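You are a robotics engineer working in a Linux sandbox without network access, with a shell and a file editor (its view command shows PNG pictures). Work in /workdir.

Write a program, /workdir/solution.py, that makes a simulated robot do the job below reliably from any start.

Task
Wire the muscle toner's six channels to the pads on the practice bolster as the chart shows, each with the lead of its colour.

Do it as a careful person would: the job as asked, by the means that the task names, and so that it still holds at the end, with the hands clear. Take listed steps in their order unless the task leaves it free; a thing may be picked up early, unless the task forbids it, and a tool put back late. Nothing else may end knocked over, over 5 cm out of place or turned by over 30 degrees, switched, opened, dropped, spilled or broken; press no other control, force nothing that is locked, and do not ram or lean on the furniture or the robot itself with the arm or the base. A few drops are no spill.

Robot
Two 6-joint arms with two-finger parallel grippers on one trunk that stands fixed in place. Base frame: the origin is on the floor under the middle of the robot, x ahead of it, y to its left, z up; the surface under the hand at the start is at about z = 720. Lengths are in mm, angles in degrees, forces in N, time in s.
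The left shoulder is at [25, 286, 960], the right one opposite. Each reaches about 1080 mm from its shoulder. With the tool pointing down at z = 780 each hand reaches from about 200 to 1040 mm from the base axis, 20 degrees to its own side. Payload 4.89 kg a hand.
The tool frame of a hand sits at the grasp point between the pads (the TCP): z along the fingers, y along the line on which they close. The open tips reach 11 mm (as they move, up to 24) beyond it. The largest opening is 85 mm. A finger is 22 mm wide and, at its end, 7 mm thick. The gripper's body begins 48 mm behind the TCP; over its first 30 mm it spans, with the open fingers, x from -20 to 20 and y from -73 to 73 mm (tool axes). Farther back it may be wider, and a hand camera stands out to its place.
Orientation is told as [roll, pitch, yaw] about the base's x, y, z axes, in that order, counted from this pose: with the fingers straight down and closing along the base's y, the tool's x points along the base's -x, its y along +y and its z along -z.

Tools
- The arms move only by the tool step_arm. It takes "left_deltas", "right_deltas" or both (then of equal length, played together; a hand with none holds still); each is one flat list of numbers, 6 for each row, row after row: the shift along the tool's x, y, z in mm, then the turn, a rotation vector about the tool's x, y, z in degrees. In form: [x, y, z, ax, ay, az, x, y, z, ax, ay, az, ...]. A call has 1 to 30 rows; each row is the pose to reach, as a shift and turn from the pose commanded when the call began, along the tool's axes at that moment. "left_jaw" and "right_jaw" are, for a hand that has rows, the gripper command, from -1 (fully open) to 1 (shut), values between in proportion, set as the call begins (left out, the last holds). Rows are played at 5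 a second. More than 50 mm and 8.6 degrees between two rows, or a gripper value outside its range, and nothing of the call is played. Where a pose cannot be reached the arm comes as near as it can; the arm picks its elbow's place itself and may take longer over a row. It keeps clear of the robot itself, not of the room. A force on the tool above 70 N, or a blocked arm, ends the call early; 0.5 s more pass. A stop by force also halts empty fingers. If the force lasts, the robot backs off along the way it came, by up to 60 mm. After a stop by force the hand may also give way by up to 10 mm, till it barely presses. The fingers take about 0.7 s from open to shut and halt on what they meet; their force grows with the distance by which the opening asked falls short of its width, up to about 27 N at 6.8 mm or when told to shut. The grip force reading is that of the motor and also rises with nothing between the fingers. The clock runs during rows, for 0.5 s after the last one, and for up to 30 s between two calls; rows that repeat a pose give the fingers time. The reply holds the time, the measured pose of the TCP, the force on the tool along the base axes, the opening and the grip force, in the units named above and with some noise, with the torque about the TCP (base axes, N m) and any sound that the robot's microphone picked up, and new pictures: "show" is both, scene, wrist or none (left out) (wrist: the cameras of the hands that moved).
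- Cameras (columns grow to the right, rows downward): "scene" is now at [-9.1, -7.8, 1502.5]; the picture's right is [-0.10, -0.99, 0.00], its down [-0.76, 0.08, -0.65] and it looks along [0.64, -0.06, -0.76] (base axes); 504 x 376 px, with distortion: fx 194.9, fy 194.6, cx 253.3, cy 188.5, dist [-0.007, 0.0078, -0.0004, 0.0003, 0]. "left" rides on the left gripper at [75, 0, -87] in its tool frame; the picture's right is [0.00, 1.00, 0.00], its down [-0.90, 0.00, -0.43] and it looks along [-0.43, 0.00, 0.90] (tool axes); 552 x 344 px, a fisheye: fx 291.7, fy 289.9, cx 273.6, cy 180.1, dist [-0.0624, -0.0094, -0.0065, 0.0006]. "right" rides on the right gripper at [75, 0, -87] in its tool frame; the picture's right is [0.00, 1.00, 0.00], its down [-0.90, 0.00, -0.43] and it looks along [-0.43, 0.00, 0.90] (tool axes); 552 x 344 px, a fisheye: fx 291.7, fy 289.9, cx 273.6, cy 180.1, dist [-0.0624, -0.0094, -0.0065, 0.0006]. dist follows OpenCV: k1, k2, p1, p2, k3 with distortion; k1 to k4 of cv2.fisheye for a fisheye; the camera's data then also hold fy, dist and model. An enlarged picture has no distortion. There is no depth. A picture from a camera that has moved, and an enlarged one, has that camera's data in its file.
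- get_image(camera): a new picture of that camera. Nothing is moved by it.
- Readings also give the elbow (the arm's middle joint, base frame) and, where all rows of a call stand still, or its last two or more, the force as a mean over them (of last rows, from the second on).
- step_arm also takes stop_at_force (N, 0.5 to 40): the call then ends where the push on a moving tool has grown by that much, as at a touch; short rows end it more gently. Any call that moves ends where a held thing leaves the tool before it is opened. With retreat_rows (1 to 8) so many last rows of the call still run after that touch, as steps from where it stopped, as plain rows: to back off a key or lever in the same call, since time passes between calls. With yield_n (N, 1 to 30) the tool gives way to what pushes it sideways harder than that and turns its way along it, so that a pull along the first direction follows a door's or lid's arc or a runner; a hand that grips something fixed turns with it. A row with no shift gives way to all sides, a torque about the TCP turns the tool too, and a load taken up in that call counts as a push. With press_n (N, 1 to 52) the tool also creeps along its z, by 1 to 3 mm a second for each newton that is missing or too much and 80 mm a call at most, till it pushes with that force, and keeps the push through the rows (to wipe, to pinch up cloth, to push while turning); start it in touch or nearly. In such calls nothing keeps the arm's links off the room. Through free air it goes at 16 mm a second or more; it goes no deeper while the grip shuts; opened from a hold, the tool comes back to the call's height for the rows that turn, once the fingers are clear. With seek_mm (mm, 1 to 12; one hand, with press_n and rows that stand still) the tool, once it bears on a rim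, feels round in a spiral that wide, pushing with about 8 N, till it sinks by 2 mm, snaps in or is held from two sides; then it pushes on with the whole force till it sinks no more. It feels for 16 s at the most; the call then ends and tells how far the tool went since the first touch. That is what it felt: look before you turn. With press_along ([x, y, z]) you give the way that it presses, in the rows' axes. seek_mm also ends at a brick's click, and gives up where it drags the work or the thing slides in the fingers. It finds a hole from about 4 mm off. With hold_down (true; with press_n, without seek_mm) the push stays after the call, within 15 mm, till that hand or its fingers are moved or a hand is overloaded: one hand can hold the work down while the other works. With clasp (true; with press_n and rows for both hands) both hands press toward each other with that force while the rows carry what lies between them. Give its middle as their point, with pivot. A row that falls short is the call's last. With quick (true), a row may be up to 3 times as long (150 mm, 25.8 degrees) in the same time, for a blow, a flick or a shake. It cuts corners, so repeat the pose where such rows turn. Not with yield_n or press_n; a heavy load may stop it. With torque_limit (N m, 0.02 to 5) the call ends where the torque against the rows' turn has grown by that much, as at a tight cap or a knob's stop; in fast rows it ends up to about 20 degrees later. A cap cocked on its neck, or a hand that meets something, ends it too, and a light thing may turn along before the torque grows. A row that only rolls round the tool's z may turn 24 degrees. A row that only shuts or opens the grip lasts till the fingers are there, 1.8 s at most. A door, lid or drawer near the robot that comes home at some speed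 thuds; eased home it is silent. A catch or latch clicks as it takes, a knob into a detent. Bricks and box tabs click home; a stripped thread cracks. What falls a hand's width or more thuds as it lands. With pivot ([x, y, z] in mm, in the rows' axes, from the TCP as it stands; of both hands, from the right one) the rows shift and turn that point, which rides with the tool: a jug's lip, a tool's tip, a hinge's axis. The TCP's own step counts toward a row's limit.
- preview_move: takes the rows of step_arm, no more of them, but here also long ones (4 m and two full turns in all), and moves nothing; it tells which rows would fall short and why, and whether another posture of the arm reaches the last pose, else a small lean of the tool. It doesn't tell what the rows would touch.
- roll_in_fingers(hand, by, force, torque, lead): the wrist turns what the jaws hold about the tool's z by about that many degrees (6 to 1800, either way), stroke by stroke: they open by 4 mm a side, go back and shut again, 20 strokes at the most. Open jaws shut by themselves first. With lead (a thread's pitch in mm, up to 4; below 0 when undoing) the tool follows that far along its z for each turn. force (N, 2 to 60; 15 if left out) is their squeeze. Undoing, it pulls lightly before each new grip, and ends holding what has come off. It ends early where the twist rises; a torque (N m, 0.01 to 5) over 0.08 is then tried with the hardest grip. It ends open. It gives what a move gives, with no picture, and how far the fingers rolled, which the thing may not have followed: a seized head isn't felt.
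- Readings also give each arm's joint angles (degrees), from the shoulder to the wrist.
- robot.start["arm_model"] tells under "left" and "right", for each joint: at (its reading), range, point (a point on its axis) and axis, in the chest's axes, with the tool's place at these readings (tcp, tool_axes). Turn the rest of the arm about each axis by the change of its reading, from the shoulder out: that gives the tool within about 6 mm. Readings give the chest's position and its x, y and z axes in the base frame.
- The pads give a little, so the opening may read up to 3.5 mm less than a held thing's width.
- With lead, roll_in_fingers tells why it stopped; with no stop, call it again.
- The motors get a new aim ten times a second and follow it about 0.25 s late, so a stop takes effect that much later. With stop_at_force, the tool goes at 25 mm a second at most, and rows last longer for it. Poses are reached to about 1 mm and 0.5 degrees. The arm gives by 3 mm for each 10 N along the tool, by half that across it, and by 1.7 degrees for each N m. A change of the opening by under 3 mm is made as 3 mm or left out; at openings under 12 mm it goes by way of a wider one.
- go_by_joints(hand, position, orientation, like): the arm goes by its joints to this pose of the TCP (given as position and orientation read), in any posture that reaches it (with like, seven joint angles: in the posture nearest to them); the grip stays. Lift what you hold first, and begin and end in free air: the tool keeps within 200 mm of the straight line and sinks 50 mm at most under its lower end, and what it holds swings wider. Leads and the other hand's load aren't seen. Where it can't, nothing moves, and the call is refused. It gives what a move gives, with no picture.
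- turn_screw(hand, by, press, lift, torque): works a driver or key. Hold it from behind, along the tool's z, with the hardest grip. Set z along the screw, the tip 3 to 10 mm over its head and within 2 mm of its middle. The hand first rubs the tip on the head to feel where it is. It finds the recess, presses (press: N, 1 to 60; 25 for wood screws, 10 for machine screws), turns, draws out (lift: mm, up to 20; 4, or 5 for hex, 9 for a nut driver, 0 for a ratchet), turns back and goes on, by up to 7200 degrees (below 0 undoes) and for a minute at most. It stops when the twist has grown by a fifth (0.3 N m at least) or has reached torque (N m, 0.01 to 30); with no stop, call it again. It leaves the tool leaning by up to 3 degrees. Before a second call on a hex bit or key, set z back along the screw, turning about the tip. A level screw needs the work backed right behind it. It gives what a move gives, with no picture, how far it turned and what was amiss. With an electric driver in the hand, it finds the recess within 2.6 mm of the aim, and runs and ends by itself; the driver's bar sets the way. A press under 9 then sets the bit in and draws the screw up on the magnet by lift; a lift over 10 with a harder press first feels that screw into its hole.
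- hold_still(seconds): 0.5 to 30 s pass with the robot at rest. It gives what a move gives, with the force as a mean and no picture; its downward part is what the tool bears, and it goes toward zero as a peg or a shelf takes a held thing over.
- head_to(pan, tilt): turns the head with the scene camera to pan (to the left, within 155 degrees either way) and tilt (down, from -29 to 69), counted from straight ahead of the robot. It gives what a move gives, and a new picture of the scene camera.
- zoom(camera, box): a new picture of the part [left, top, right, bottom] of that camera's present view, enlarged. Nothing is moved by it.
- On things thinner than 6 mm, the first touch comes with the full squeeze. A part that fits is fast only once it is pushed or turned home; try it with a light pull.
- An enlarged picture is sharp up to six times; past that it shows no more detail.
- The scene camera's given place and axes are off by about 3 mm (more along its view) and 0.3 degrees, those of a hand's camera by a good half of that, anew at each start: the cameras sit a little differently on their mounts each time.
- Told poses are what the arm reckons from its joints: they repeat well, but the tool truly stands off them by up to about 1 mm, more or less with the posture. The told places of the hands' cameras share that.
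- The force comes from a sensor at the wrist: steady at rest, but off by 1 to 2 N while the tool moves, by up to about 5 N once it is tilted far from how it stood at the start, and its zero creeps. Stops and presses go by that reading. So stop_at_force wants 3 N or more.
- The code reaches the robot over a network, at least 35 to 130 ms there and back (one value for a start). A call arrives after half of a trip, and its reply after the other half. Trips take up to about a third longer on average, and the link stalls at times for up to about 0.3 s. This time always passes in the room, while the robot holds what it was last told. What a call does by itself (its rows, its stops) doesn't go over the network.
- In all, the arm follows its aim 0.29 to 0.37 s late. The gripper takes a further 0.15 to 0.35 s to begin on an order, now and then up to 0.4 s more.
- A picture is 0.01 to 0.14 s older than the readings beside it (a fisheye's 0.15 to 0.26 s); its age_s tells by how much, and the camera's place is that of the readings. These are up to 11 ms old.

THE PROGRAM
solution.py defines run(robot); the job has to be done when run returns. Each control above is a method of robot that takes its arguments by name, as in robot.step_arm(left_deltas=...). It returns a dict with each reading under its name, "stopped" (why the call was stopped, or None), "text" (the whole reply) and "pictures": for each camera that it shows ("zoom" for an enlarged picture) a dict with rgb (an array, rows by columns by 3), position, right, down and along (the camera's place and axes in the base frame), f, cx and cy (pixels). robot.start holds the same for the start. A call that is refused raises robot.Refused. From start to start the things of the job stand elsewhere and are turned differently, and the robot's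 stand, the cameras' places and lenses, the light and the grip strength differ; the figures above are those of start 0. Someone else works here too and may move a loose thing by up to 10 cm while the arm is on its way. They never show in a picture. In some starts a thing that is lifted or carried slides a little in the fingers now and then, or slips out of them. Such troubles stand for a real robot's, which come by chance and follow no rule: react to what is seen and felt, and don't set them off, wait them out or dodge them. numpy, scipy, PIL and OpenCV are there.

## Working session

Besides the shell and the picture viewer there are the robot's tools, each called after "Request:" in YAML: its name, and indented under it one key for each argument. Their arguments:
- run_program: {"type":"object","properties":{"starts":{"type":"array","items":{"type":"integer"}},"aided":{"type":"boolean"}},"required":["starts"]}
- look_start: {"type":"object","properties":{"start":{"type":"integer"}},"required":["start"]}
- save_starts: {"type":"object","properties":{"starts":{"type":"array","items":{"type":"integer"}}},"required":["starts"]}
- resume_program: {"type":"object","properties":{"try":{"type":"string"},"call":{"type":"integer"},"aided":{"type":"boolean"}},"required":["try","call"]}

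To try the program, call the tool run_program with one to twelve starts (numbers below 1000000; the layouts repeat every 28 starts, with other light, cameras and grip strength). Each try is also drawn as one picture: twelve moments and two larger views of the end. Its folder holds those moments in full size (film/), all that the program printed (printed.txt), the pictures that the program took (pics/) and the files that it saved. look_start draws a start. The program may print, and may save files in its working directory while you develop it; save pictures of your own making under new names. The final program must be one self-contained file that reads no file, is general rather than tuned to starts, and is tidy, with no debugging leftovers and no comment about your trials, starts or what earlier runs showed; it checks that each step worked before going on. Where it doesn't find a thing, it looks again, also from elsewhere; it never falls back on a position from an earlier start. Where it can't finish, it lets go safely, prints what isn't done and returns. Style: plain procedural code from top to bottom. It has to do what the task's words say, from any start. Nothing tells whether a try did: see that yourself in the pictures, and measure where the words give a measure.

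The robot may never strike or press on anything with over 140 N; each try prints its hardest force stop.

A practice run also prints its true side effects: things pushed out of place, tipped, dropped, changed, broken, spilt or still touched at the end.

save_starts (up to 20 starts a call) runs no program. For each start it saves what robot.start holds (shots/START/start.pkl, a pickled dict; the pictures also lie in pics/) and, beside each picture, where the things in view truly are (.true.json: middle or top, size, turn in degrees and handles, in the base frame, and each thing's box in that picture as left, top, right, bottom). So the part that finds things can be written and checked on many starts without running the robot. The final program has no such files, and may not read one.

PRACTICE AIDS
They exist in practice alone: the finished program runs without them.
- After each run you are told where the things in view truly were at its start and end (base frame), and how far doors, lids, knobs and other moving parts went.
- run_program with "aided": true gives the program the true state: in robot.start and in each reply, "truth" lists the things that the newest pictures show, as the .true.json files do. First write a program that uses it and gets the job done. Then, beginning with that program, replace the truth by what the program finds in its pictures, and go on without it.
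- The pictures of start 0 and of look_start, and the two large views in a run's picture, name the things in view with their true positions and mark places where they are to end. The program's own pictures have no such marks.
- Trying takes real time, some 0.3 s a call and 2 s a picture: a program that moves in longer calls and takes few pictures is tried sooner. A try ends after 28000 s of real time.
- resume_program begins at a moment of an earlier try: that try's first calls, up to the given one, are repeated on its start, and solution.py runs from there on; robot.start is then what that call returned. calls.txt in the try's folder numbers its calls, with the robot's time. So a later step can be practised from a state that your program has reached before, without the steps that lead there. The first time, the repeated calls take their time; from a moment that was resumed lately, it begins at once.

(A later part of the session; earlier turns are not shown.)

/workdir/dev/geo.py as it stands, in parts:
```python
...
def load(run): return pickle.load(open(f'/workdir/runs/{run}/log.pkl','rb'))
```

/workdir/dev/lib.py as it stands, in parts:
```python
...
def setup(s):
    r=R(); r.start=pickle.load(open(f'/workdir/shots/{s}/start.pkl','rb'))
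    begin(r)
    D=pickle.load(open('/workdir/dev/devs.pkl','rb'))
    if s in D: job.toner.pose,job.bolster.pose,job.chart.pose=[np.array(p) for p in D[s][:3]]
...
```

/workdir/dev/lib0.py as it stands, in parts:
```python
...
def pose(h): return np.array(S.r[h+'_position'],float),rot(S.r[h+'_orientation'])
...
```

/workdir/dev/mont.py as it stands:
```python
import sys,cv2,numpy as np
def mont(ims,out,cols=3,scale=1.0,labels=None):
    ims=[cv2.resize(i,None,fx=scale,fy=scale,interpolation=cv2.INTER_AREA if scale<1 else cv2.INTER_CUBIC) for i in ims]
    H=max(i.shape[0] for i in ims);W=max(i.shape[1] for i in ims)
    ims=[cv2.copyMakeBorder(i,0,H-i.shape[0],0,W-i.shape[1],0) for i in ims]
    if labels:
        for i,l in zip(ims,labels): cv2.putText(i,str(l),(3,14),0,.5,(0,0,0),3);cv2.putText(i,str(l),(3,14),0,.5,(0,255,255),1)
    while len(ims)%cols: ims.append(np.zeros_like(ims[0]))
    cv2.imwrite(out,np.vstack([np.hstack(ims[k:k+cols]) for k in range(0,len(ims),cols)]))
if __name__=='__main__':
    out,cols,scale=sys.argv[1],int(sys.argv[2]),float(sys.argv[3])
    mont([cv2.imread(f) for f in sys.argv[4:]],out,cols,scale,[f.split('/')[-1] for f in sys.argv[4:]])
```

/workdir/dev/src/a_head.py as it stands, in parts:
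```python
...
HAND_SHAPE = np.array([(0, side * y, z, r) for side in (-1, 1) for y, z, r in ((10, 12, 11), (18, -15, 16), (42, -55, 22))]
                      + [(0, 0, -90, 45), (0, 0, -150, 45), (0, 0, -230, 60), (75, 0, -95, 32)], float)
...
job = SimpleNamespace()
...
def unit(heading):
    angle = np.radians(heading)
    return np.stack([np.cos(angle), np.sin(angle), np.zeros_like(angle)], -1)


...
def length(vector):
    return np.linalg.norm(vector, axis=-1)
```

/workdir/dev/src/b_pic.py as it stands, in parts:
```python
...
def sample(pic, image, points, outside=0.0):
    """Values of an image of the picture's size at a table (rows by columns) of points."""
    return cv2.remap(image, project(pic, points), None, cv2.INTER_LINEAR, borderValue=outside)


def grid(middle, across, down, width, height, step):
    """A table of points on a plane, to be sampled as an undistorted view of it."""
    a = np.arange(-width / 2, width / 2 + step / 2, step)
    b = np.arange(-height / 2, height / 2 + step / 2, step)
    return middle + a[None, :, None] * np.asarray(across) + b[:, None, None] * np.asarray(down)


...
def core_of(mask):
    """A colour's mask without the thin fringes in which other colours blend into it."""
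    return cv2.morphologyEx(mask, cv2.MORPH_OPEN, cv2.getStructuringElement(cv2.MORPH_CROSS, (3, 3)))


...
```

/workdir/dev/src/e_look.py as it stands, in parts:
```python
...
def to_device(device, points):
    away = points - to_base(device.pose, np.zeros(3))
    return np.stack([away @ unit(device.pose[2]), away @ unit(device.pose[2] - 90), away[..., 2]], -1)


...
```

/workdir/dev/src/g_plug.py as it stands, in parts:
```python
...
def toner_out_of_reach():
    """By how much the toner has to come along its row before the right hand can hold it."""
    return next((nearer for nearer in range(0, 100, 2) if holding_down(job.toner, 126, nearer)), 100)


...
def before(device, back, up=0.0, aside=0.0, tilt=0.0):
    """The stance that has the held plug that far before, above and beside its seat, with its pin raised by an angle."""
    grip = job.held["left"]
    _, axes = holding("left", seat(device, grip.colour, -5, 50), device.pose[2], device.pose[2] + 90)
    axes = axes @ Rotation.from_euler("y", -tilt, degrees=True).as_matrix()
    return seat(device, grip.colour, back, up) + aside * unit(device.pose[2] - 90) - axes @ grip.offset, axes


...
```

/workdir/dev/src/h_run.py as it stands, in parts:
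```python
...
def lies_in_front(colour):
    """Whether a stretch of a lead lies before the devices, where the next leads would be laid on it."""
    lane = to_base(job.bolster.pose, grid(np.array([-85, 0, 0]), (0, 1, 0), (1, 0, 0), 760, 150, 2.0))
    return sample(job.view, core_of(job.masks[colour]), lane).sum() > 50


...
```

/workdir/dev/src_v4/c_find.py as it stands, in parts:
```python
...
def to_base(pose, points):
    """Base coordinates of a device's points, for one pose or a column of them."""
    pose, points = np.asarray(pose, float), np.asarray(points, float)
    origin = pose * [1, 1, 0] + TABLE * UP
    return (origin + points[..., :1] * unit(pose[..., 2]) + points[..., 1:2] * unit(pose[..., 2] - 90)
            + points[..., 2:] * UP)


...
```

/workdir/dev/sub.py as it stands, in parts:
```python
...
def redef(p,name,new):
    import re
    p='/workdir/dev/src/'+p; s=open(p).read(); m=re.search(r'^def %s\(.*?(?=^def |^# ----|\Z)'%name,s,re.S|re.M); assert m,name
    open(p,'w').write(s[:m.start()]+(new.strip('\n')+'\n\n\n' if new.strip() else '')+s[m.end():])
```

Request:
run_program:
  starts: [7]
  aided: true

```text
start 7: the program ran to its end; ended at 63 s after 37 calls; force stops 0; side effects: none; picture: runs/043_start7/film.png
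truly, at the start (base frame, mm): red toner lead middle [679.0, -149.0, 722.0]; red toner plug middle [558.0, 11.0, 726.0], turned 35.0 degrees; red toner plug middle [576.0, -50.0, 726.0], turned 35.0 degrees; blue toner lead middle [690.0, -283.0, 723.0]; blue toner plug middle [565.0, -133.0, 726.0], turned 36.0 degrees; blue toner plug middle [582.0, -183.0, 726.0], turned 44.0 degrees; yellow toner lead middle [811.0, -188.0, 724.0]; yellow toner plug middle [682.0, -24.0, 726.0], turned 43.0 degrees; yellow toner plug middle [727.0, -92.0, 726.0], turned 25.0 degrees; green toner lead middle [598.0, -263.0, 722.0]; green toner plug middle [493.0, -91.0, 726.0], turned 34.0 degrees; green toner plug middle [509.0, -153.0, 726.0], turned 34.0 degrees; purple toner lead middle [764.0, -173.0, 722.0]; purple toner plug middle [619.0, -37.0, 726.0], turned 41.0 degrees; purple toner plug middle [649.0, -89.0, 726.0], turned 50.0 degrees; orange toner lead middle [755.0, -293.0, 723.0]
truly, at the end (base frame, mm): red toner lead middle [679.0, -149.0, 722.0]; red toner plug middle [558.0, 11.0, 726.0], turned 35.0 degrees; red toner plug middle [576.0, -50.0, 726.0], turned 35.0 degrees; blue toner lead middle [690.0, -283.0, 723.0]; blue toner plug middle [565.0, -133.0, 726.0], turned 36.0 degrees; blue toner plug middle [582.0, -183.0, 726.0], turned 44.0 degrees; yellow toner lead middle [811.0, -188.0, 724.0]; yellow toner plug middle [682.0, -24.0, 726.0], turned 43.0 degrees; yellow toner plug middle [727.0, -92.0, 726.0], turned 25.0 degrees; green toner lead middle [598.0, -263.0, 722.0]; green toner plug middle [493.0, -91.0, 726.0], turned 34.0 degrees; green toner plug middle [509.0, -153.0, 726.0], turned 34.0 degrees; purple toner lead middle [764.0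, -173.0, 722.0]; purple toner plug middle [619.0, -37.0, 726.0], turned 41.0 degrees; purple toner plug middle [649.0, -89.0, 726.0], turned 50.0 degrees; orange toner lead middle [755.0, -293.0, 723.0]
```

```bash
cd /workdir; cut -c1-330 runs/043_start7/log.txt
```

```text
5#1   move left [430.0, 440.0, 980.0] off [-0.2, -0.3, 0.0] [-0.0, -0.0, -45.0] F [0.2, -0.4, 0.2] w 85.1 j7 -69.5 
5#1   move right [400.0, -560.0, 980.0] off [-0.2, 0.9, 0.2] [0.0, 0.0, -160.0] F [-0.1, 0.1, -0.1] w 85.1 j7 116.2 
6#4 locate toner [980.8, 410.9, -47.0] [978.9, 409.4, -47.0] 0.45
6#5 locate bolster [752.5, 180.6, -45.2] [750.3, 179.1, -45.1] 0.62
6#6 locate chart [925.1, 85.1, -45.2] [923.2, 84.1, -44.9] 0.6
6#6 likeness [9.9, 9.5, 9.6, 9.8, 9.2, 9.9] [10.0, 10.0, 10.0, 10.0, 10.0, 10.0]
6#6 mat [731.9, 392.2, -45.1] 0.27 {'red': (np.int64(0), np.int64(2)), 'blue': (np.int64(1), np.int64(0)), 'yellow': (np.int64(2), np.int64(4)), 'green': (np.int64(3), np.int64(1)), 'purple': (np.int64(4), np.int64(5)), 'orange': (np.int64(5), np.int64(3))}
6#7 TRUTH start [{'name': 'red toner lead', 'centre': [679.0, -149.0, 722.0], 'corners': [[572.0, -9.0, 726.0], [572.0, -9.0, 726.0], [756.0, -262.0, 722.0], [775.0, -243.0, 722.0]], 'top_z': 726.0}]
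6#7 lean 10.0
20#8   move left [990.0, 335.0, 877.0] off [0.3, -0.2, -0.1] [7.0, -7.0, -48.0] F [-1.0, 0.4, 0.0] w 0.0 j7 -50.4 
21#9   move left [990.0, 335.0, 852.0] off [-0.8, 0.4, 0.3] [7.0, -8.0, -48.0] F [-0.6, 0.3, 0.5] w 0.0 j7 -50.4 
23#10   shift left [-0.0, -0.0, -28.0] at [989.4, 335.4, 838.2] F [-0.7, 0.4, 0.6] w 0.0 stopped in row 6 (left hand): the force on the tool changed by as much as was asked; the commanded pose now li
25#11   shift left [0.0, 0.0, 0.0] at [989.3, 335.3, 838.2] F [-3.9, 0.5, 15.3] w 0.0 
27#12   shift left [0.0, 0.0, 0.0] at [989.3, 335.3, 838.2] F [-3.7, 0.5, 15.4] w 0.0 
29#13   shift left [-3.7, -3.4, 0.0] at [988.1, 334.7, 838.2] F [5.9, 4.8, 14.5] w 0.0 
30#14   shift left [-3.7, -3.4, 0.0] at [984.1, 331.5, 838.4] F [4.5, 5.9, 13.2] w 0.0 
32#15   shift left [-3.7, -3.4, 0.0] at [980.6, 328.0, 838.3] F [4.3, 6.9, 13.4] w 0.0 
33#16   shift left [2.2, 2.0, 40.0] at [981.3, 326.9, 868.8] F [-0.3, 0.5, -0.3] w 0.0 
33#17 TRUTH 15 [{'name': 'red toner lead', 'centre': [679.0, -149.0, 722.0], 'corners': [[572.0, -9.0, 726.0], [572.0, -9.0, 726.0], [756.0, -262.0, 722.0], [775.0, -243.0, 722.0]], 'top_z': 726.0}]
33#17 lean 10.0
35#18   move left [990.0, 335.0, 877.0] off [-0.8, 0.6, 0.7] [7.0, -7.0, -48.0] F [-0.9, 0.5, 0.1] w 0.0 j7 -50.4 
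36#19   move left [990.0, 335.0, 852.0] off [0.5, 0.3, -0.0] [7.0, -8.0, -47.0] F [-0.6, 0.1, 0.1] w 0.0 j7 -49.9 
38#20   shift left [-0.0, -0.0, -28.0] at [989.9, 335.1, 838.1] F [-0.4, 0.2, 1.1] w 0.0 stopped in row 6 (left hand): the force on the tool changed by as much as was asked; the commanded pose now li
40#21   shift left [0.0, 0.0, 0.0] at [990.1, 335.0, 838.1] F [-6.0, 0.4, 29.5] w 0.0 
42#22   shift left [0.0, 0.0, 0.0] at [990.1, 335.0, 838.1] F [-5.8, 0.1, 29.5] w 0.0 
44#23   shift left [-3.7, -3.4, 0.0] at [989.8, 334.8, 838.2] F [2.9, 5.6, 28.1] w 0.0 
45#24   shift left [-3.7, -3.4, 0.0] at [988.0, 333.5, 838.5] F [11.0, 11.3, 27.2] w 0.0 
47#25   shift left [-3.7, -3.4, 0.0] at [984.5, 330.5, 838.5] F [9.7, 11.8, 27.3] w 0.0 
48#26   shift left [2.2, 2.0, 40.0] at [982.5, 327.0, 858.9] F [-0.5, 0.3, -0.2] w 0.0 
48#27 TRUTH 30 [{'name': 'red toner lead', 'centre': [679.0, -149.0, 722.0], 'corners': [[572.0, -9.0, 726.0], [572.0, -9.0, 726.0], [756.0, -262.0, 722.0], [775.0, -243.0, 722.0]], 'top_z': 726.0}]
48#27 lean 10.0
50#28   move left [990.0, 335.0, 877.0] off [-0.1, 0.6, 0.2] [6.0, -8.0, -48.0] F [-0.5, 0.4, -0.2] w 0.0 j7 -50.5 
51#29   move left [990.0, 335.0, 852.0] off [-0.2, -0.3, -0.0] [7.0, -7.0, -48.0] F [-0.3, 0.4, 0.0] w 0.0 j7 -50.3 
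53#30   shift left [-0.0, -0.0, -28.0] at [989.9, 334.6, 838.3] F [-0.4, 0.0, 1.3] w 0.0 stopped in row 6 (left hand): the force on the tool changed by as much as was asked; the commanded pose now li
55#31   shift left [0.0, 0.0, 0.0] at [989.6, 334.4, 838.3] F [-9.1, 0.1, 45.1] w 0.0 
57#32   shift left [0.0, 0.0, 0.0] at [989.6, 334.4, 838.3] F [-8.6, 0.1, 45.1] w 0.0 
58#33   shift left [-3.7, -3.4, 0.0] at [989.3, 334.2, 838.2] F [0.1, 5.8, 41.8] w 0.0 
60#34   shift left [-3.7, -3.4, 0.0] at [989.0, 334.1, 838.2] F [9.8, 11.2, 41.0] w 0.0 
62#35   shift left [-3.7, -3.4, 0.0] at [987.1, 332.7, 838.4] F [16.9, 15.9, 39.5] w 0.0 
63#36   shift left [2.2, 2.0, 40.0] at [983.0, 327.7, 849.9] F [-0.6, 0.5, 0.3] w 0.0 
63#37 TRUTH 45 [{'name': 'red toner lead', 'centre': [679.0, -149.0, 722.0], 'corners': [[572.0, -9.0, 726.0], [572.0, -9.0, 726.0], [756.0, -262.0, 722.0], [775.0, -243.0, 722.0]], 'top_z': 726.0}]
```

```bash
cd /workdir; for r in runs/035* runs/040* runs/031*; do echo $r $(grep -m1 "refit toner" $r/log.txt | cut -c1-100) "|" $(grep -m1 "refit bolster" $r/log.txt | sed 's/.*by/by/' | cut -c1-30); done; sed -n 11,42p runs/040_start2/log.txt | cut -c1-170;  sed -n 11,42p runs/040_start16/log.txt | cut -c1-170
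```

```text
runs/035_start11 74#31 refit toner [974.8, 339.1, -45.0] by [-2.2, -7.2, -0.1] score 0.42 0.42 | by [-0.2, -4.5, 0.0] score 0.4
runs/035_start12 74#31 refit toner [960.9, 346.1, -45.9] by [-8.2, -4.0, -0.2] score 0.37 0.37 | by [-5.8, -0.2, -0.2] score 0.
runs/035_start13 70#30 refit toner [941.1, 292.4, -45.3] by [8.0, -6.5, -0.2] score 0.46 0.46 | by [7.0, -5.5, -0.4] score 0.4
runs/035_start14 72#31 refit toner [971.0, 348.7, -46.7] by [-6.8, 5.8, 0.2] score 0.39 0.38 |
runs/035_start15 70#30 refit toner [950.8, 283.9, -43.4] by [1.5, 6.2, 0.5] score 0.41 0.41 | by [1.2, 5.5, 0.5] score 0.5 0
runs/035_start16 128#59 refit toner [940.1, 392.8, -38.2] by [-6.5, -9.8, 0.4] score 0.43 0.43 |
runs/035_start17 67#30 refit toner [960.9, 275.8, -46.4] by [1.8, 2.2, -0.2] score 0.47 0.47 | by [2.0, 4.0, -0.2] score 0.51
runs/035_start18 73#31 refit toner [925.1, 395.2, -49.3] by [0.0, -4.8, 0.0] score 0.47 0.47 | by [-0.5, -4.8, 0.0] score 0.5
runs/040_start12 72#31 refit toner [961.2, 346.9, -46.1] by [-8.2, -3.2, -0.4] score 0.37 0.37 | by [-5.8, 0.0, -0.2] score 0.4
runs/040_start14 71#31 refit toner [970.9, 348.4, -46.8] by [-6.5, 5.8, 0.0] score 0.4 0.4 | by [-6.0, 5.8, 0.0] score 0.49
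runs/040_start16 154#73 refit toner [940.6, 393.8, -38.4] by [-7.0, -9.8, 0.5] score 0.44 0.44 | by [-4.8, -6.0, 0.3] score 0.4
runs/040_start17 66#30 refit toner [961.2, 275.8, -46.4] by [2.0, 2.2, -0.2] score 0.47 0.47 | by [2.2, 3.8, -0.4] score 0.51
runs/040_start19 73#31 refit toner [927.4, 383.4, -46.1] by [-6.8, 12.2, 0.4] score 0.42 0.42 | by [-4.8, 12.8, 0.2] score 0.5
runs/040_start2 152#75 refit toner [952.1, 419.9, -45.2] by [-1.2, 11.2, 0.5] score 0.46 0.46 | by [-2.5, 9.2, 0.3] score 0.52
runs/040_start7 |
runs/031_start9 | by [0.2, -0.2, 0.2] score 0.45
6#12 seats []
6#12 DRAW 16.0
29#13   move left [1033.0, 563.0, 891.0] off [0.8, -3.1, 0.4] [20.0, -52.0, -57.0] F [0.7, -1.2, 0.2] w 0.0 j7 -57.7 
30#14   move left [1096.0, 524.0, 845.0] off [-0.2, 0.2, 0.5] [20.0, -52.0, -57.0] F [0.0, -1.1, 0.3] w 0.0 j7 -53.5 
33#15   move left [1096.0, 524.0, 810.0] off [-1.2, 0.8, 2.4] [20.0, -52.0, -57.0] F [-0.4, -0.8, 4.4] w 0.0 j7 -53.6 
34#16   shift left [-40.2, -37.5, 0.0] at [1094.0, 524.1, 812.3] F [-1.1, -2.4, 3.6] w 0.0 stopped in row 2 (left hand): the force on the tool changed by as much as was a
36#17   shift left [-15.4, -14.3, 0.0] at [1081.3, 515.5, 814.1] F [13.8, 11.0, 7.3] w 0.0 
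38#18   shift left [11.0, 10.2, 0.0] at [1088.4, 521.0, 812.5] F [-5.7, -0.2, 4.9] w 0.0 
39#19   shift left [-62.5, 39.0, 81.6] at [1027.2, 558.1, 890.5] F [0.7, -1.6, -1.0] w 0.0 
43#20   move left [430.0, 440.0, 980.0] off [0.4, 1.0, 0.5] [0.0, -0.0, -45.0] F [0.7, -0.3, -0.4] w 0.0 j7 -69.4 
43#26 fit toner [957.4, 410.9, -46.4] by [-2.8, -1.9, 0.5] score 0.4
43#26 fit bolster [748.2, 163.9, -46.2] by [0.0, 0.0, 0.0] score 0.57
43#26 fit chart [966.0, 64.4, -35.4] by [-0.3, 0.0, 0.0] score 0.44
43#26 seats []
43#26 DRAW 14.0
54#27   move left [1029.0, 562.0, 891.0] off [-0.4, -1.5, -4.5] [20.0, -52.0, -56.0] F [0.4, -1.0, -0.1] w 0.0 j7 -57.3 
56#28   move left [1092.0, 523.0, 845.0] off [-0.2, 0.2, -0.1] [20.0, -52.0, -56.0] F [0.0, -1.1, 0.4] w 0.0 j7 -53.0 
59#29   move left [1092.0, 523.0, 810.0] off [-0.2, 0.8, 2.3] [21.0, -52.0, -57.0] F [-0.2, -0.8, 3.8] w 0.0 j7 -53.2 
60#30   shift left [-39.9, -37.9, 0.0] at [1090.8, 523.4, 812.3] F [-0.2, -1.6, 2.7] w 0.0 stopped in row 3 (left hand): the force on the tool changed by as much as was a
62#31   shift left [-13.8, -13.1, 0.0] at [1079.5, 515.1, 814.1] F [13.9, 9.6, 7.0] w 0.0 
64#32   shift left [10.9, 10.3, 0.0] at [1086.7, 520.9, 812.8] F [-5.4, -0.1, 5.4] w 0.0 
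65#33   shift left [-62.9, 38.5, 81.6] at [1024.8, 558.8, 890.2] F [0.9, -1.0, 0.1] w 0.0 
69#34   move left [430.0, 440.0, 980.0] off [-0.3, 1.6, 1.3] [0.0, -0.0, -45.0] F [0.7, -0.2, -0.5] w 0.0 j7 -70.0 
69#40 fit toner [955.9, 410.2, -46.3] by [-1.6, -0.6, 0.2] score 0.4
69#40 fit bolster [748.2, 163.9, -46.2] by [0.0, 0.0, 0.0] score 0.57
69#40 fit chart [966.0, 64.4, -35.4] by [0.0, 0.0, 0.0] score 0.44
69#40 seats []
69#40 DRAW 12.0
80#41   move left [1027.0, 561.0, 891.0] off [-1.2, 2.7, -3.9] [19.0, -52.0, -56.0] F [0.4, -0.8, -0.1] w 0.0 j7 -57.1 
82#42   move left [1090.0, 523.0, 845.0] off [0.7, -0.0, 0.1] [20.0, -52.0, -56.0] F [1.1, -0.9, 0.6] w 0.0 j7 -52.8 
85#43   move left [1090.0, 523.0, 810.0] off [-0.8, 0.4, 2.5] [20.0, -52.0, -56.0] F [0.7, -1.0, 0.9] w 0.0 j7 -52.6 stopped in row 5 (left hand): the force on the tool c
86#44   shift left [7.2, 6.9, 12.0] at [1096.4, 529.6, 824.7] F [0.3, -1.1, -0.3] w 0.0 
6#12 seats []
6#12 DRAW 28.0
31#13   move left [1029.0, 574.0, 891.0] off [1.0, -1.3, 1.3] [20.0, -52.0, -54.0] F [0.2, -1.1, -0.2] w 0.0 j7 -55.2 
33#14   move left [1094.0, 539.0, 845.0] off [-0.1, -0.6, -0.8] [20.0, -53.0, -54.0] F [-0.1, -1.3, 0.1] w 0.0 j7 -50.4 
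36#15   move left [1094.0, 539.0, 810.0] off [-0.4, 0.2, -0.7] [20.0, -52.0, -54.0] F [-0.3, -1.1, -0.3] w 0.0 j7 -50.9 
38#16   shift left [-38.1, -39.7, 0.0] at [1074.3, 520.2, 809.8] F [-0.1, -1.1, 0.5] w 0.0 stopped in row 8 (left hand): the force on the tool changed by as much as was a
40#17   shift left [-22.9, -23.8, 0.0] at [1055.5, 508.4, 814.4] F [21.0, 24.8, 5.4] w 0.0 
42#18   shift left [10.4, 10.8, 0.0] at [1061.7, 507.8, 811.8] F [-4.1, 1.1, 2.9] w 0.0 
44#19   shift left [-64.6, 35.5, 81.6] at [998.4, 541.4, 891.1] F [-0.1, -0.9, -0.3] w 0.0 
47#20   move left [430.0, 440.0, 980.0] off [0.0, 0.6, -0.6] [0.0, 0.0, -45.0] F [0.8, -0.1, 0.0] w 0.0 j7 -69.4 
47#26 fit toner [951.6, 404.8, -40.4] by [-13.1, -15.6, 3.4] score 0.53
47#26 fit bolster [693.2, 238.8, -46.4] by [0.0, 0.0, -0.2] score 0.6
47#26 fit chart [996.6, 143.1, -36.0] by [0.0, 0.0, 0.0] score 0.51
47#26 seats []
47#26 DRAW 10.0
59#27   move left [1007.0, 562.0, 891.0] off [-1.2, 0.9, -2.4] [20.0, -52.0, -50.0] F [0.2, -1.1, -0.5] w 0.0 j7 -51.1 
61#28   move left [1073.0, 531.0, 845.0] off [-0.2, -0.1, 0.3] [20.0, -52.0, -50.0] F [-0.5, -0.9, 0.0] w 0.0 j7 -47.1 
63#29   move left [1073.0, 531.0, 810.0] off [0.5, 0.6, 0.2] [20.0, -52.0, -51.0] F [-0.1, -1.1, 0.0] w 0.0 j7 -47.4 
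66#30   shift left [-35.7, -41.9, 0.0] at [1055.6, 510.4, 810.8] F [1.3, -0.2, -0.2] w 0.0 stopped in row 8 (left hand): the force on the tool changed by as much as was a
68#31   shift left [-9.7, -11.4, 0.0] at [1049.2, 511.1, 811.6] F [16.9, 26.0, 1.8] w 0.0 
69#32   shift left [9.7, 11.4, 0.0] at [1054.6, 510.5, 811.3] F [-3.0, 0.3, 2.7] w 0.0 
72#33   shift left [-66.6, 31.7, 81.6] at [988.9, 541.2, 891.7] F [0.5, -1.1, -0.6] w 0.0 
75#34   move left [430.0, 440.0, 980.0] off [0.0, -1.0, -0.6] [0.0, -0.0, -45.0] F [-0.6, -0.1, -0.3] w 0.0 j7 -69.2 
75#40 fit toner [948.2, 403.5, -39.0] by [-3.4, -1.2, 1.4] score 0.54
75#40 fit bolster [691.0, 236.6, -46.6] by [-2.2, -2.2, -0.2] score 0.59
75#40 fit chart [996.9, 143.1, -36.2] by [0.3, 0.0, -0.2] score 0.5
75#40 seats []
75#40 DRAW 4.0
86#41   move left [1000.0, 562.0, 891.0] off [-0.1, -0.1, -3.2] [20.0, -52.0, -49.0] F [0.2, -0.9, 0.3] w 0.0 j7 -49.8 
87#42   move left [1067.0, 532.0, 845.0] off [-0.1, 0.2, 1.4] [21.0, -52.0, -49.0] F [0.0, -0.4, -0.3] w 0.0 j7 -45.9 
90#43   move left [1067.0, 532.0, 810.0] off [0.5, 0.2, -0.4] [21.0, -52.0, -49.0] F [0.0, -1.1, 0.5] w 0.0 j7 -45.8 
92#44   shift left [-34.6, -42.7, 0.0] at [1050.6, 511.7, 808.7] F [0.3, -1.1, 0.6] w 0.0 stopped in row 7 (left hand): the force on the tool changed by as much as was as
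```

```bash
cd /workdir; grep "refit toner\|HOME toner\|TAP\|touch\|START.*toner" runs/040_start2/log.txt | cut -c1-230; cat runs/040_start2/printed.txt; echo;  grep "refit toner\|HOME toner\|TAP\|touch\|START.*toner" runs/034_start2/log.txt | cut -c1-230
```

```text
152#75 refit toner [952.1, 419.9, -45.2] by [-1.2, 11.2, 0.5] score 0.46 0.46
167#83   shift left [0.0, 0.0, 0.0] at [923.3, 421.7, 774.6] F [-0.3, 0.6, 0.2] w 12.2 the left tool went since the first touch: [3.8, -3.3, 0.4] | stopped in row 2 (left hand): it sank and bears again, or is held from two sides; 
167#83 START green toner depth 7.87 u -0.68 z -0.39 snap 0.0 the left tool went since the first touch: [3.8, -3.3, 0.4] | stopped in row 2 (left hand): it sank and bears again, or i
172#87 HOME toner 21.5 1.0 w 12.2 1,0,-1/7.9 9,2,2/7.9 13,1,1/8.1 13,3,1/10.9 14,2,1/13.1
234#117 touch [-0.4, -1.0, -0.9]
247#124   shift left [0.0, 0.0, 0.0] at [780.6, 238.8, 794.0] F [-1.4, 2.6, 0.1] w 12.2 the left tool went since the first touch: [4.2, -4.0, 0.5] | stopped in row 2 (left hand): it sank and bears again, or is held from two sides;
247#124 START green bolster depth 9.98 u 0.12 z -0.49 snap 0.0 the left tool went since the first touch: [4.2, -4.0, 0.5] | stopped in row 2 (left hand): it sank and bears again, or i
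315#157 refit toner [952.2, 419.7, -45.2] by [-1.8, 11.0, 0.5] score 0.44 0.44
334#165   shift left [0.0, 0.0, 0.0] at [981.1, 479.6, 774.1] F [-1.6, 0.1, 0.6] w 12.2 the left tool went since the first touch: [3.8, -3.9, 0.4] | stopped in row 2 (left hand): it sank and bears again, or is held from two sides;
334#165 START blue toner depth 8.94 u -0.66 z -0.73 snap 0.0 the left tool went since the first touch: [3.8, -3.9, 0.4] | stopped in row 2 (left hand): it sank and bears again, or i
340#170 HOME toner -64.5 0.0 w 12.2 1,1,1/8.9 8,2,2/8.9 14,3,2/9.0 15,2,1/10.8 15,-0,1/12.9 16,0,2/15.0
356#182 HOME toner -64.5 0.0 w 6.7 -0,-4,-0/11.2 4,-4,0/12.3 6,-1,0/13.9 13,0,1/13.9 15,-1,1/15.4 16,-2,-0/17.6 15,-3,0/20.6 18,-2,1/22.0
363#187 HOME toner -64.5 0.0 w 9.9 2,-0,0/21.9 2,-1,0/26.1 7,-1,0/26.5
365#188 TAP 1.0 [3.1, 0.9, 0.4] heard: snap
426#217 touch [-0.6, 0.3, -0.9]
440#224   shift left [0.0, 0.0, 0.0] at [814.2, 270.8, 793.9] F [-1.1, 0.8, -0.6] w 12.2 the left tool went since the first touch: [3.9, -3.7, 0.3] | stopped in row 2 (left hand): it sank and bears again, or is held from two sides
440#224 START blue bolster depth 10.06 u 0.33 z -0.7 snap 0.0 the left tool went since the first touch: [3.9, -3.7, 0.3] | stopped in row 2 (left hand): it sank and bears again, or i
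506#257 refit toner [962.8, 415.2, -49.2] by [-2.0, 11.8, 0.3] score 0.4 0.39
518#265   shift left [0.0, 0.0, 0.0] at [868.6, 362.5, 775.6] F [-1.0, 0.7, -0.3] w 12.2 the left tool went since the first touch: [3.9, -4.3, 1.3] | stopped in row 2 (left hand): it sank and bears again, or is held from two sides
518#265 START orange toner depth 7.79 u 0.18 z 0.25 snap 0.0 the left tool went since the first touch: [3.9, -4.3, 1.3] | stopped in row 2 (left hand): it sank and bears again, or i
523#269 HOME toner 107.5 0.0 w 12.2 1,1,-1/7.8 9,3,2/7.8 14,2,2/8.0 15,1,2/9.7 13,2,0/12.9
536#278 HOME toner 107.5 0.0 w 6.4 -0,-0,0/10.6 9,2,1/10.6 12,1,0/11.6 13,3,0/13.7 15,4,1/15.7 14,4,1/18.4
543#284 HOME toner 107.5 0.0 w 9.9 1,-1,-0/19.0 2,-1,-0/21.9 2,-0,0/24.5 7,-0,1/24.7
545#285 TAP 0.0 [-0.1, -2.5, 0.5] 
550#289 HOME toner 107.5 0.0 w 9.9 -1,2,0/27.1 3,2,0/28.9 3,2,0/31.3 4,2,0/33.2 10,0,-0/33.4
553#291 TAP 1.0 [-0.2, -1.8, 0.3] heard: snap
612#320 touch [0.4, 0.6, -0.9]
625#327   shift left [0.0, 0.0, 0.0] at [714.6, 175.1, 793.5] F [-1.0, 1.8, 1.1] w 12.2 the left tool went since the first touch: [5.3, -5.3, -0.1] | stopped in row 2 (left hand): it sank and bears again, or is held from two sides
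625#327 START orange bolster depth 9.17 u -0.22 z -1.29 snap 0.0 the left tool went since the first touch: [5.3, -5.3, -0.1] | stopped in row 2 (left hand): it sank and bears again, or 
693#360 refit toner [968.9, 400.8, -43.8] by [-0.8, 11.2, 0.5] score 0.42 0.42
709#368   shift left [0.0, 0.0, 0.0] at [967.2, 430.9, 774.9] F [-0.7, 1.0, -0.1] w 12.5 the left tool went since the first touch: [3.6, -4.0, 0.9] | stopped in row 2 (left hand): it sank and bears again, or is held from two sides
709#368 START yellow toner depth 9.49 u 0.37 z -0.51 snap 0.0 the left tool went since the first touch: [3.6, -4.0, 0.9] | stopped in row 2 (left hand): it sank and bears again, or i
715#373 HOME toner -21.5 1.0 w 12.5 1,-0,-0/9.5 8,1,1/9.5 13,0,1/9.9 15,2,1/11.9 16,-0,-0/13.0 15,-2,-1/16.5
771#404 touch [1.6, -0.7, -0.8]
783#411   shift left [0.0, 0.0, 0.0] at [680.8, 143.6, 793.6] F [-0.3, 1.7, -0.4] w 12.2 the left tool went since the first touch: [4.4, -4.7, -0.4] | stopped in row 2 (left hand): it sank and bears again, or is held from two side
783#411 START yellow bolster depth 7.18 u 0.6 z -1.17 snap 0.0 the left tool went since the first touch: [4.4, -4.7, -0.4] | stopped in row 2 (left hand): it sank and bears again, or 
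853#447 refit toner [971.0, 399.9, -44.2] by [-2.2, 11.2, 0.5] score 0.43 0.43
869#457   shift left [0.0, 0.0, 0.0] at [1025.4, 487.4, 772.8] F [-1.0, 2.0, -0.7] w 12.2 the left tool went since the first touch: [3.9, -3.5, 0.5] | stopped in row 2 (left hand): it sank and bears again, or is held from two side
869#457 START red toner depth 8.53 u -0.7 z -0.83 snap 0.0 the left tool went since the first touch: [3.9, -3.5, 0.5] | stopped in row 2 (left hand): it sank and bears again, or i
873#461 HOME toner -107.5 0.0 w 12.2 1,-0,-0/8.5 9,3,0/8.5 12,2,0/9.4 13,1,1/11.8 13,-1,-0/14.4
888#471 HOME toner -107.5 0.0 w 6.4 1,-3,-0/10.7 3,-3,-1/12.2 10,1,0/12.2 12,-0,1/13.5 13,-1,-0/15.9 13,-2,-0/18.1 14,-3,0/20.4
896#477 HOME toner -107.5 0.0 w 9.9 1,-0,-0/20.3 1,-1,0/24.8 3,-2,0/26.6 8,-0,1/26.8
898#478 TAP 1.0 [3.0, 2.1, 0.1] heard: snap
952#508 touch [1.4, -0.8, -0.8]
982#516   shift left [0.0, 0.0, 0.0] at [743.9, 210.6, 780.5] F [-3.7, 5.4, 1.6] w 12.2 the left tool went since the first touch: [3.5, -3.6, 1.3]
982#516 START red bolster depth 3.87 u 0.12 z -0.09 snap 0.0 the left tool went since the first touch: [3.5, -3.6, 1.3]
991#520   shift left [0.0, 0.0, 0.0] at [744.1, 210.9, 781.1] F [-0.9, 1.1, 0.9] w 12.2 the left tool went since the first touch: [6.3, -7.1, -2.2] | stopped in row 2 (left hand): it sank and bears again, or is held from two sides
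991#520 START red bolster depth 3.71 u -0.21 z 0.44 snap 0.0 the left tool went since the first touch: [6.3, -7.1, -2.2] | stopped in row 2 (left hand): it sank and bears again, or 
1063#556 refit toner [980.8, 396.2, -48.2] by [-1.8, 10.8, 0.0] score 0.39 0.39
1084#565   shift left [0.0, 0.0, 0.0] at [921.5, 366.2, 774.9] F [-1.8, 0.6, 1.3] w 12.2 the left tool went since the first touch: [3.4, -5.4, 0.7] | heard: snap | stopped in row 2 (left hand): it sank and bears again, or is held 
1084#565 START purple toner depth 12.78 u 0.71 z -0.19 snap 1.0 the left tool went since the first touch: [3.4, -5.4, 0.7] | heard: snap | stopped in row 2 (left hand): it sank and bea
1084#565 HOME toner 64.5 1.0 w 12.2 1,1,0/12.8
1140#594 touch [0.4, -0.8, -0.8]
1166#602   shift left [0.0, 0.0, 0.0] at [650.0, 107.9, 794.3] F [-1.7, 2.3, 0.6] w 12.2 the left tool went since the first touch: [2.8, -4.7, 1.0] | heard: snap | stopped in row 2 (left hand): it sank and bears again, or is held 
1166#602 START purple bolster depth 12.8 u 0.42 z -0.34 snap 1.0 the left tool went since the first touch: [2.8, -4.7, 1.0] | heard: snap | stopped in row 2 (left hand): it sank and bea
All six channels are wired as the chart shows.

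140#64 refit toner [958.4, 424.0, -46.5] by [-1.5, 11.2, 0.5] score 0.45 0.44
154#74   shift left [0.0, 0.0, 0.0] at [929.2, 425.8, 774.7] F [-0.7, 0.8, 0.6] w 12.5 the left tool went since the first touch: [3.8, -4.1, 0.7] | stopped in row 2 (left hand): it sank and bears again, or is held from two sides; 
154#74 START green toner depth 8.06 u 0.03 z -0.39 snap 0.0 the left tool went since the first touch: [3.8, -4.1, 0.7] | stopped in row 2 (left hand): it sank and bears again, or i
159#78 HOME toner 21.5 1.0 w 12.5 1,0,0/8.1 8,2,2/8.1 14,2,2/8.4 15,2,1/11.0 16,-0,0/12.5
265#134 touch [-0.2, 0.1, -0.7]
279#142   shift left [0.0, 0.0, 0.0] at [781.2, 238.0, 794.0] F [-1.1, 2.3, -0.5] w 12.2 the left tool went since the first touch: [5.8, -6.2, 0.4] | stopped in row 2 (left hand): it sank and bears again, or is held from two sides
279#142 START green bolster depth 10.55 u 0.26 z -0.98 snap 0.0 the left tool went since the first touch: [5.8, -6.2, 0.4] | stopped in row 2 (left hand): it sank and bears again, or i
347#175 refit toner [958.6, 423.7, -46.4] by [-1.8, 11.2, 0.6] score 0.45 0.45
363#183   shift left [0.0, 0.0, 0.0] at [960.3, 454.6, 774.9] F [-0.9, 2.2, 0.4] w 12.2 the left tool went since the first touch: [2.8, -3.2, 0.9] | stopped in row 2 (left hand): it sank and bears again, or is held from two sides;
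363#183 START yellow toner depth 9.17 u 0.23 z 0.04 snap 0.0 the left tool went since the first touch: [2.8, -3.2, 0.9] | stopped in row 2 (left hand): it sank and bears again, or i
368#188 HOME toner -21.5 1.0 w 12.2 2,-1,0/9.2 9,1,0/9.1 13,1,1/9.6 17,3,1/10.4 17,-0,-0/12.7 16,-0,-1/14.9
493#252 touch [0.8, -0.4, -0.6]
508#259   shift left [0.0, 0.0, 0.0] at [679.7, 143.6, 794.3] F [-0.2, 1.8, 0.6] w 12.2 the left tool went since the first touch: [3.9, -4.5, 0.6] | stopped in row 2 (left hand): it sank and bears again, or is held from two sides;
508#259 START yellow bolster depth 7.76 u 0.38 z -0.61 snap 0.0 the left tool went since the first touch: [3.9, -4.5, 0.6] | stopped in row 2 (left hand): it sank and bears again, or i
```

```bash
cd /workdir; grep -c "TAP" runs/*/log.txt | grep -v ":0"; grep -B1 "TAP" runs/03[1-9]*/log.txt runs/040*/log.txt | grep -v "^--" | cut -c1-200 | head -60; cat dev/e14.py dev/e13.py | head -90
```

```text
runs/040_start16/log.txt:1
runs/040_start2/log.txt:4
runs/040_start16/log.txt-761#366   shift left [-0.9, 1.3, 0.2] at [711.7, 308.4, 792.2] F [-2.0, 3.9, 0.7] w 9.9 
runs/040_start16/log.txt:763#367 TAP 1.0 [1.8, -1.2, -0.7] heard: snap
runs/040_start2/log.txt-363#187 HOME toner -64.5 0.0 w 9.9 2,-0,0/21.9 2,-1,0/26.1 7,-1,0/26.5
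runs/040_start2/log.txt:365#188 TAP 1.0 [3.1, 0.9, 0.4] heard: snap
runs/040_start2/log.txt-543#284 HOME toner 107.5 0.0 w 9.9 1,-1,-0/19.0 2,-1,-0/21.9 2,-0,0/24.5 7,-0,1/24.7
runs/040_start2/log.txt:545#285 TAP 0.0 [-0.1, -2.5, 0.5] 
runs/040_start2/log.txt-551#290   shift left [-1.1, 1.2, -0.1] at [865.9, 359.3, 770.6] F [-4.4, 2.9, 0.1] w 9.9 
runs/040_start2/log.txt:553#291 TAP 1.0 [-0.2, -1.8, 0.3] heard: snap
runs/040_start2/log.txt-896#477 HOME toner -107.5 0.0 w 9.9 1,-0,-0/20.3 1,-1,0/24.8 3,-2,0/26.6 8,-0,1/26.8
runs/040_start2/log.txt:898#478 TAP 1.0 [3.0, 2.1, 0.1] heard: snap
def rd(tag):
    grip, h = job.held["left"], job.toner.pose[2]
    f = force_on("left") - grip.load; d = plug_place("left") - job.p0
    note("RD", tag, "F %.0f,%.0f,%.0f" % (-f @ unit(h), f @ unit(h - 90), f[2]), "d %.1f,%.1f,%.1f" % (d @ unit(h), d @ unit(h - 90), d[2]), "w", opening("left"), "snap", job.snapped, np.array(job.now["left_moment"]) * 10)
    return -f @ unit(h)

def step(force):
    grip, inward = job.held["left"], unit(job.toner.pose[2])
    felt = force_on("left") - grip.load; push = -felt @ inward
    return np.clip((force - push) / 3, -3, 2.5) * inward + 0.15 * (felt + push * inward)

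def twist(by, angles):
    axes = stance_of("left")[1]
    rows = [np.r_[by @ axes, a * unit(job.toner.pose[2]) @ axes] for a in angles]
    call("step_arm", left_deltas=np.ravel(rows).tolist(), pivot=job.held["left"].offset.tolist())


def behind(along, deep, width):
    grip, axes = job.held["left"], before(job.toner, 0)[1]
    grip.offset = np.array([along, grip.offset[1], deep])
    set_jaws("left", 18)
    move({"left": (job.p0 - axes @ grip.offset, axes)}, step=10, rest=2)
    grip.load = force_on("left")
    set_jaws("left", width)


def tap(run_up, over):
    inward = unit(job.toner.pose[2]) @ stance_of("left")[1]
    rows = [np.r_[a * inward, 0, 0, 0] for a in (-run_up, -run_up, over, over, 0, 0)]
    call("step_arm", left_deltas=np.ravel(rows).tolist())

def run(robot):
    resume(robot, "", CALLNO)
    job.p0 = plug_place("left"); rd("start")
    lift_off()
    behind(-31, 13, 9.5); rd("behind"); slot_view(0)
    for i in range(6):
        shift("left", step(8)); f = rd("push")
        if f > 4: break
    for run_up, over in ((12, 9), (20, 10), (26, 12)):
        tap(run_up, over); rd("tap"); slot_view(0)
        if job.snapped: break
        for i in range(5):
            shift("left", step(8)); f = rd("push")
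            if f > 4: break
def rd(tag):
    grip, h = job.held["left"], job.toner.pose[2]
    f = force_on("left") - grip.load; d = plug_place("left") - job.p0
    note("RD", tag, "F %.0f,%.0f,%.0f" % (-f @ unit(h), f @ unit(h - 90), f[2]), "d %.1f,%.1f,%.1f" % (d @ unit(h), d @ unit(h - 90), d[2]), "w", opening("left"), "snap", job.snapped, np.array(job.now["left_moment"]) * 10)
    return -f @ unit(h)

def step(force):
    grip, inward = job.held["left"], unit(job.toner.pose[2])
    felt = force_on("left") - grip.load; push = -felt @ inward
    return np.clip((force - push) / 3, -3, 2.5) * inward + 0.15 * (felt + push * inward)

def twist(by, angles):
    axes = stance_of("left")[1]
    rows = [np.r_[by @ axes, a * unit(job.toner.pose[2]) @ axes] for a in angles]
    call("step_arm", left_deltas=np.ravel(rows).tolist(), pivot=job.held["left"].offset.tolist())


def behind(along, deep, width):
    grip, axes = job.held["left"], before(job.toner, 0)[1]
    grip.offset = np.array([along, grip.offset[1], deep])
    set_jaws("left", 18)
    move({"left": (job.p0 - axes @ grip.offset, axes)}, step=10, rest=2)
    grip.load = force_on("left")
    set_jaws("left", width)

def run(robot):
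    resume(robot, "", CALLNO)
    job.p0 = plug_place("left"); rd("start")
    behind(-31, 13, 5); rd("behind"); slot_view(0)
    for i in range(14):
        shift("left", step(40)); f = rd("push")
        if job.snapped or (plug_place("left") - job.p0) @ unit(job.toner.pose[2]) > 16: break
    slot_view(0)
```

```bash
cd /workdir; python - <<'P'
import glob,re
for r in sorted(glob.glob('runs/0[234]*_start*')):
    try: L=open(r+'/log.txt').read().split('\n')
    except: continue
    out=[]
    for l in L:
        w=l.split()
        if len(w)>6 and w[1]=='HOME':
            try: p=[float(x.split(',')[0]) for x in w if '/' in x and ',' in x]
            except: continue
            if p: out.append(w[2][0]+'%d'%max(p)+('*' if w[4] in('1.0','True') else ''))
    if len(out)>4: print(r[5:],' '.join(out))
P
```

```text
035_start11 t18* b16* t20* b1* t33 t18* b21* t28* b3* t0* b25* t2* b25*
035_start12 t28* b17* t15* b22* t1* b17* t24 t24* b12* t23* b19* t24* b11*
035_start13 t14* b3* t21* b14* t19* b16 b1 t1* b10* t20* t26* b20* b13* b13*
035_start15 t13* b16* t17* b29* t14* b2* t17* b21* t13* t12* b12* b9*
035_start17 t36 t15* b25* t25 t-1 t38* b38 b20* t15* b23* t1* t28 t2 t2* b18*
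035_start18 t12* b14* t2* b24* t15* b14* t12* b24* t22* b27* t17* b13*
040_start12 t33 t17* b16* t17* b18* t1* b13* t19* b11* t21 t18* b13* t27* b22*
040_start14 t12* b13* t14* b18* t24* b25* t17* b18* t16* b19* t9* b13*
040_start16 t14* b11* t27* b17* t20* b34 b35 b10 t2* b20* t21* b25*
040_start17 t22* b25* t19* b20* t27* b26* t16* t12* b28* t3*
040_start19 t23* b19* t30* b20* t20* b21* t9* t19* b2* t25 b33 b27*
040_start2 t14* b15* t16 t18 t7 b11* t15 t15 t7 t10 b14* t16* b23* t13 t14 t8 b20* t1* b3*
```

```bash
cd /workdir; cat > dev/t_or2.py <<'P'
exec(open('dev/lib.py').read())
D=pickle.load(open('dev/devs.pkl','rb'))
def fb(local, low, high): return length(np.maximum(np.maximum(low - local, local - high), 0))
for s in sorted(D):
    setup(s); job.wiring={'orange':(5,3),'red':(0,2),'blue':(1,0)}
    need=toner_out_of_reach()
    if need: job.toner.pose=job.toner.pose+np.r_[(need+4)*unit(job.toner.pose[2]-90)[:2],0]
    job.held['left']=SimpleNamespace(colour='orange',offset=np.array([-5,0,18.]))
    c=to_device(job.bolster,to_base(job.toner.pose,(0,139,0)))
    out=[]
    for back in (0,26,50):
        p,a=before(job.toner,back); b=to_device(job.bolster,p+HAND_SHAPE[:,:3]@a.T)
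        out.append((np.minimum(fb(b,(-16,-157,0),(72,157,42)),fb(b,(0,-133,0),(56,133,69)))-HAND_SHAPE[:,3]).min().round())
    l=np.degrees(np.arccos(-a[2,2]))
    job.held['left'].colour='red'; p,a=before(job.toner,0); l2=np.degrees(np.arccos(-a[2,2]))
    job.held['left'].colour='blue'; p,a=before(job.bolster,0); t=to_device(job.toner,p+HAND_SHAPE[:,:3]@a.T)
    print(s,'need',need,'corner',c[:2].round(),'orange lean %.0f room'%l,out,'red lean %.0f'%l2,'blue room',(fb(t,(0,-139,0),(149,139,92))-HAND_SHAPE[:,3]).min().round())
P
python dev/t_or2.py | sed 's/np.float64//g'
```

```text
1 need 0 corner [  16. -180.] orange lean 0 room [(29.0), (29.0), (40.0)] red lean 10 blue room 34.0
2 need 12 corner [ -35. -171.] orange lean 0 room [(38.0), (58.0), (80.0)] red lean 20 blue room 17.0
3 need 0 corner [  -3. -190.] orange lean 0 room [(38.0), (47.0), (62.0)] red lean 20 blue room 30.0
4 need 0 corner [  -7. -185.] orange lean 0 room [(34.0), (45.0), (61.0)] red lean 30 blue room 26.0
5 need 0 corner [  -4. -194.] orange lean nan room [(43.0), (53.0), (68.0)] red lean 20 blue room 32.0
6 need 0 corner [  39. -196.] orange lean 0 room [(43.0), (44.0), (46.0)] red lean 25 blue room 57.0
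7 need 22 corner [  -7. -160.] orange lean nan room [(16.0), (32.0), (52.0)] red lean 20 blue room 14.0
8 need 0 corner [  16. -185.] orange lean 0 room [(33.0), (35.0), (45.0)] red lean 15 blue room 36.0
9 need 0 corner [  28. -189.] orange lean 0 room [(39.0), (41.0), (48.0)] red lean 30 blue room 45.0
11 need 0 corner [  58. -187.] orange lean 0 room [(37.0), (39.0), (40.0)] red lean 30 blue room 69.0
12 need 0 corner [ -14. -193.] orange lean 0 room [(43.0), (55.0), (72.0)] red lean 25 blue room 29.0
13 need 0 corner [  47. -183.] orange lean 0 room [(31.0), (30.0), (30.0)] red lean 15 blue room 58.0
14 need 0 corner [  -4. -190.] orange lean 0 room [(39.0), (48.0), (63.0)] red lean 30 blue room 30.0
15 need 0 corner [  44. -178.] orange lean 0 room [(27.0), (26.0), (27.0)] red lean 20 blue room 53.0
16 need 24 corner [  64. -156.] orange lean nan room [(9.0), (8.0), (7.0)] red lean 15 blue room 68.0
17 need 0 corner [  44. -184.] orange lean 0 room [(33.0), (33.0), (34.0)] red lean 25 blue room 55.0
18 need 0 corner [ -26. -192.] orange lean 0 room [(47.0), (64.0), (82.0)] red lean 10 blue room 28.0
19 need 0 corner [  31. -185.] orange lean 0 room [(34.0), (35.0), (40.0)] red lean 15 blue room 46.0/workdir/dev/t_or2.py:14: RuntimeWarning: invalid value encountered in arccos
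  l=np.degrees(np.arccos(-a[2,2]))
```

```bash
cd /workdir; cat dev/sub.py; python - <<'P'
import sys; sys.path.insert(0,'dev')
from sub import *
redef('h_run','lies_in_front','''def lies_in_front(colour, width):
    """Whether a stretch of a lead lies in a strip of this width before the bolster, where the next leads are laid."""
    lane = to_base(job.bolster.pose, grid(np.array([-85, 0, 0]), (0, 1, 0), (1, 0, 0), width, 150, 2.0))
    return sample(job.view, core_of(job.masks[colour]), lane).sum() > 50
''')
P
sed -n 1,12p dev/src/h_run.py
```

```text
def sub(p,a,b):
    p='/workdir/dev/src/'+p; s=open(p).read(); assert s.count(a)==1,(p,s.count(a),a); open(p,'w').write(s.replace(a,b))
def redef(p,name,new):
    import re
    p='/workdir/dev/src/'+p; s=open(p).read(); m=re.search(r'^def %s\(.*?(?=^def |^# ----|\Z)'%name,s,re.S|re.M); assert m,name
    open(p,'w').write(s[:m.start()]+(new.strip('\n')+'\n\n\n' if new.strip() else '')+s[m.end():])
# ---------------------------------------------------------------- the job

def lies_in_front(colour):
    """Whether a stretch of a lead lies before the devices, where the next leads would be laid on it."""
    lane = to_base(job.bolster.pose, grid(np.array([-85, 0, 0]), (0, 1, 0), (1, 0, 0), 760, 150, 2.0))
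    return sample(job.view, core_of(job.masks[colour]), lane).sum() > 50


def can_reach(plug):
    return plug is not None and any(can_take(hand, plug) for hand in HANDS)

Traceback (most recent call last):
  File "<stdin>", line 3, in <module>
  File "/workdir/dev/sub.py", line 5, in redef
    p='/workdir/dev/src/'+p; s=open(p).read(); m=re.search(r'^def %s\(.*?(?=^def |^# ----|\Z)'%name,s,re.S|re.M); assert m,name
                               ~~~~^^^
FileNotFoundError: [Errno 2] No such file or directory: '/workdir/dev/src/h_run'
```

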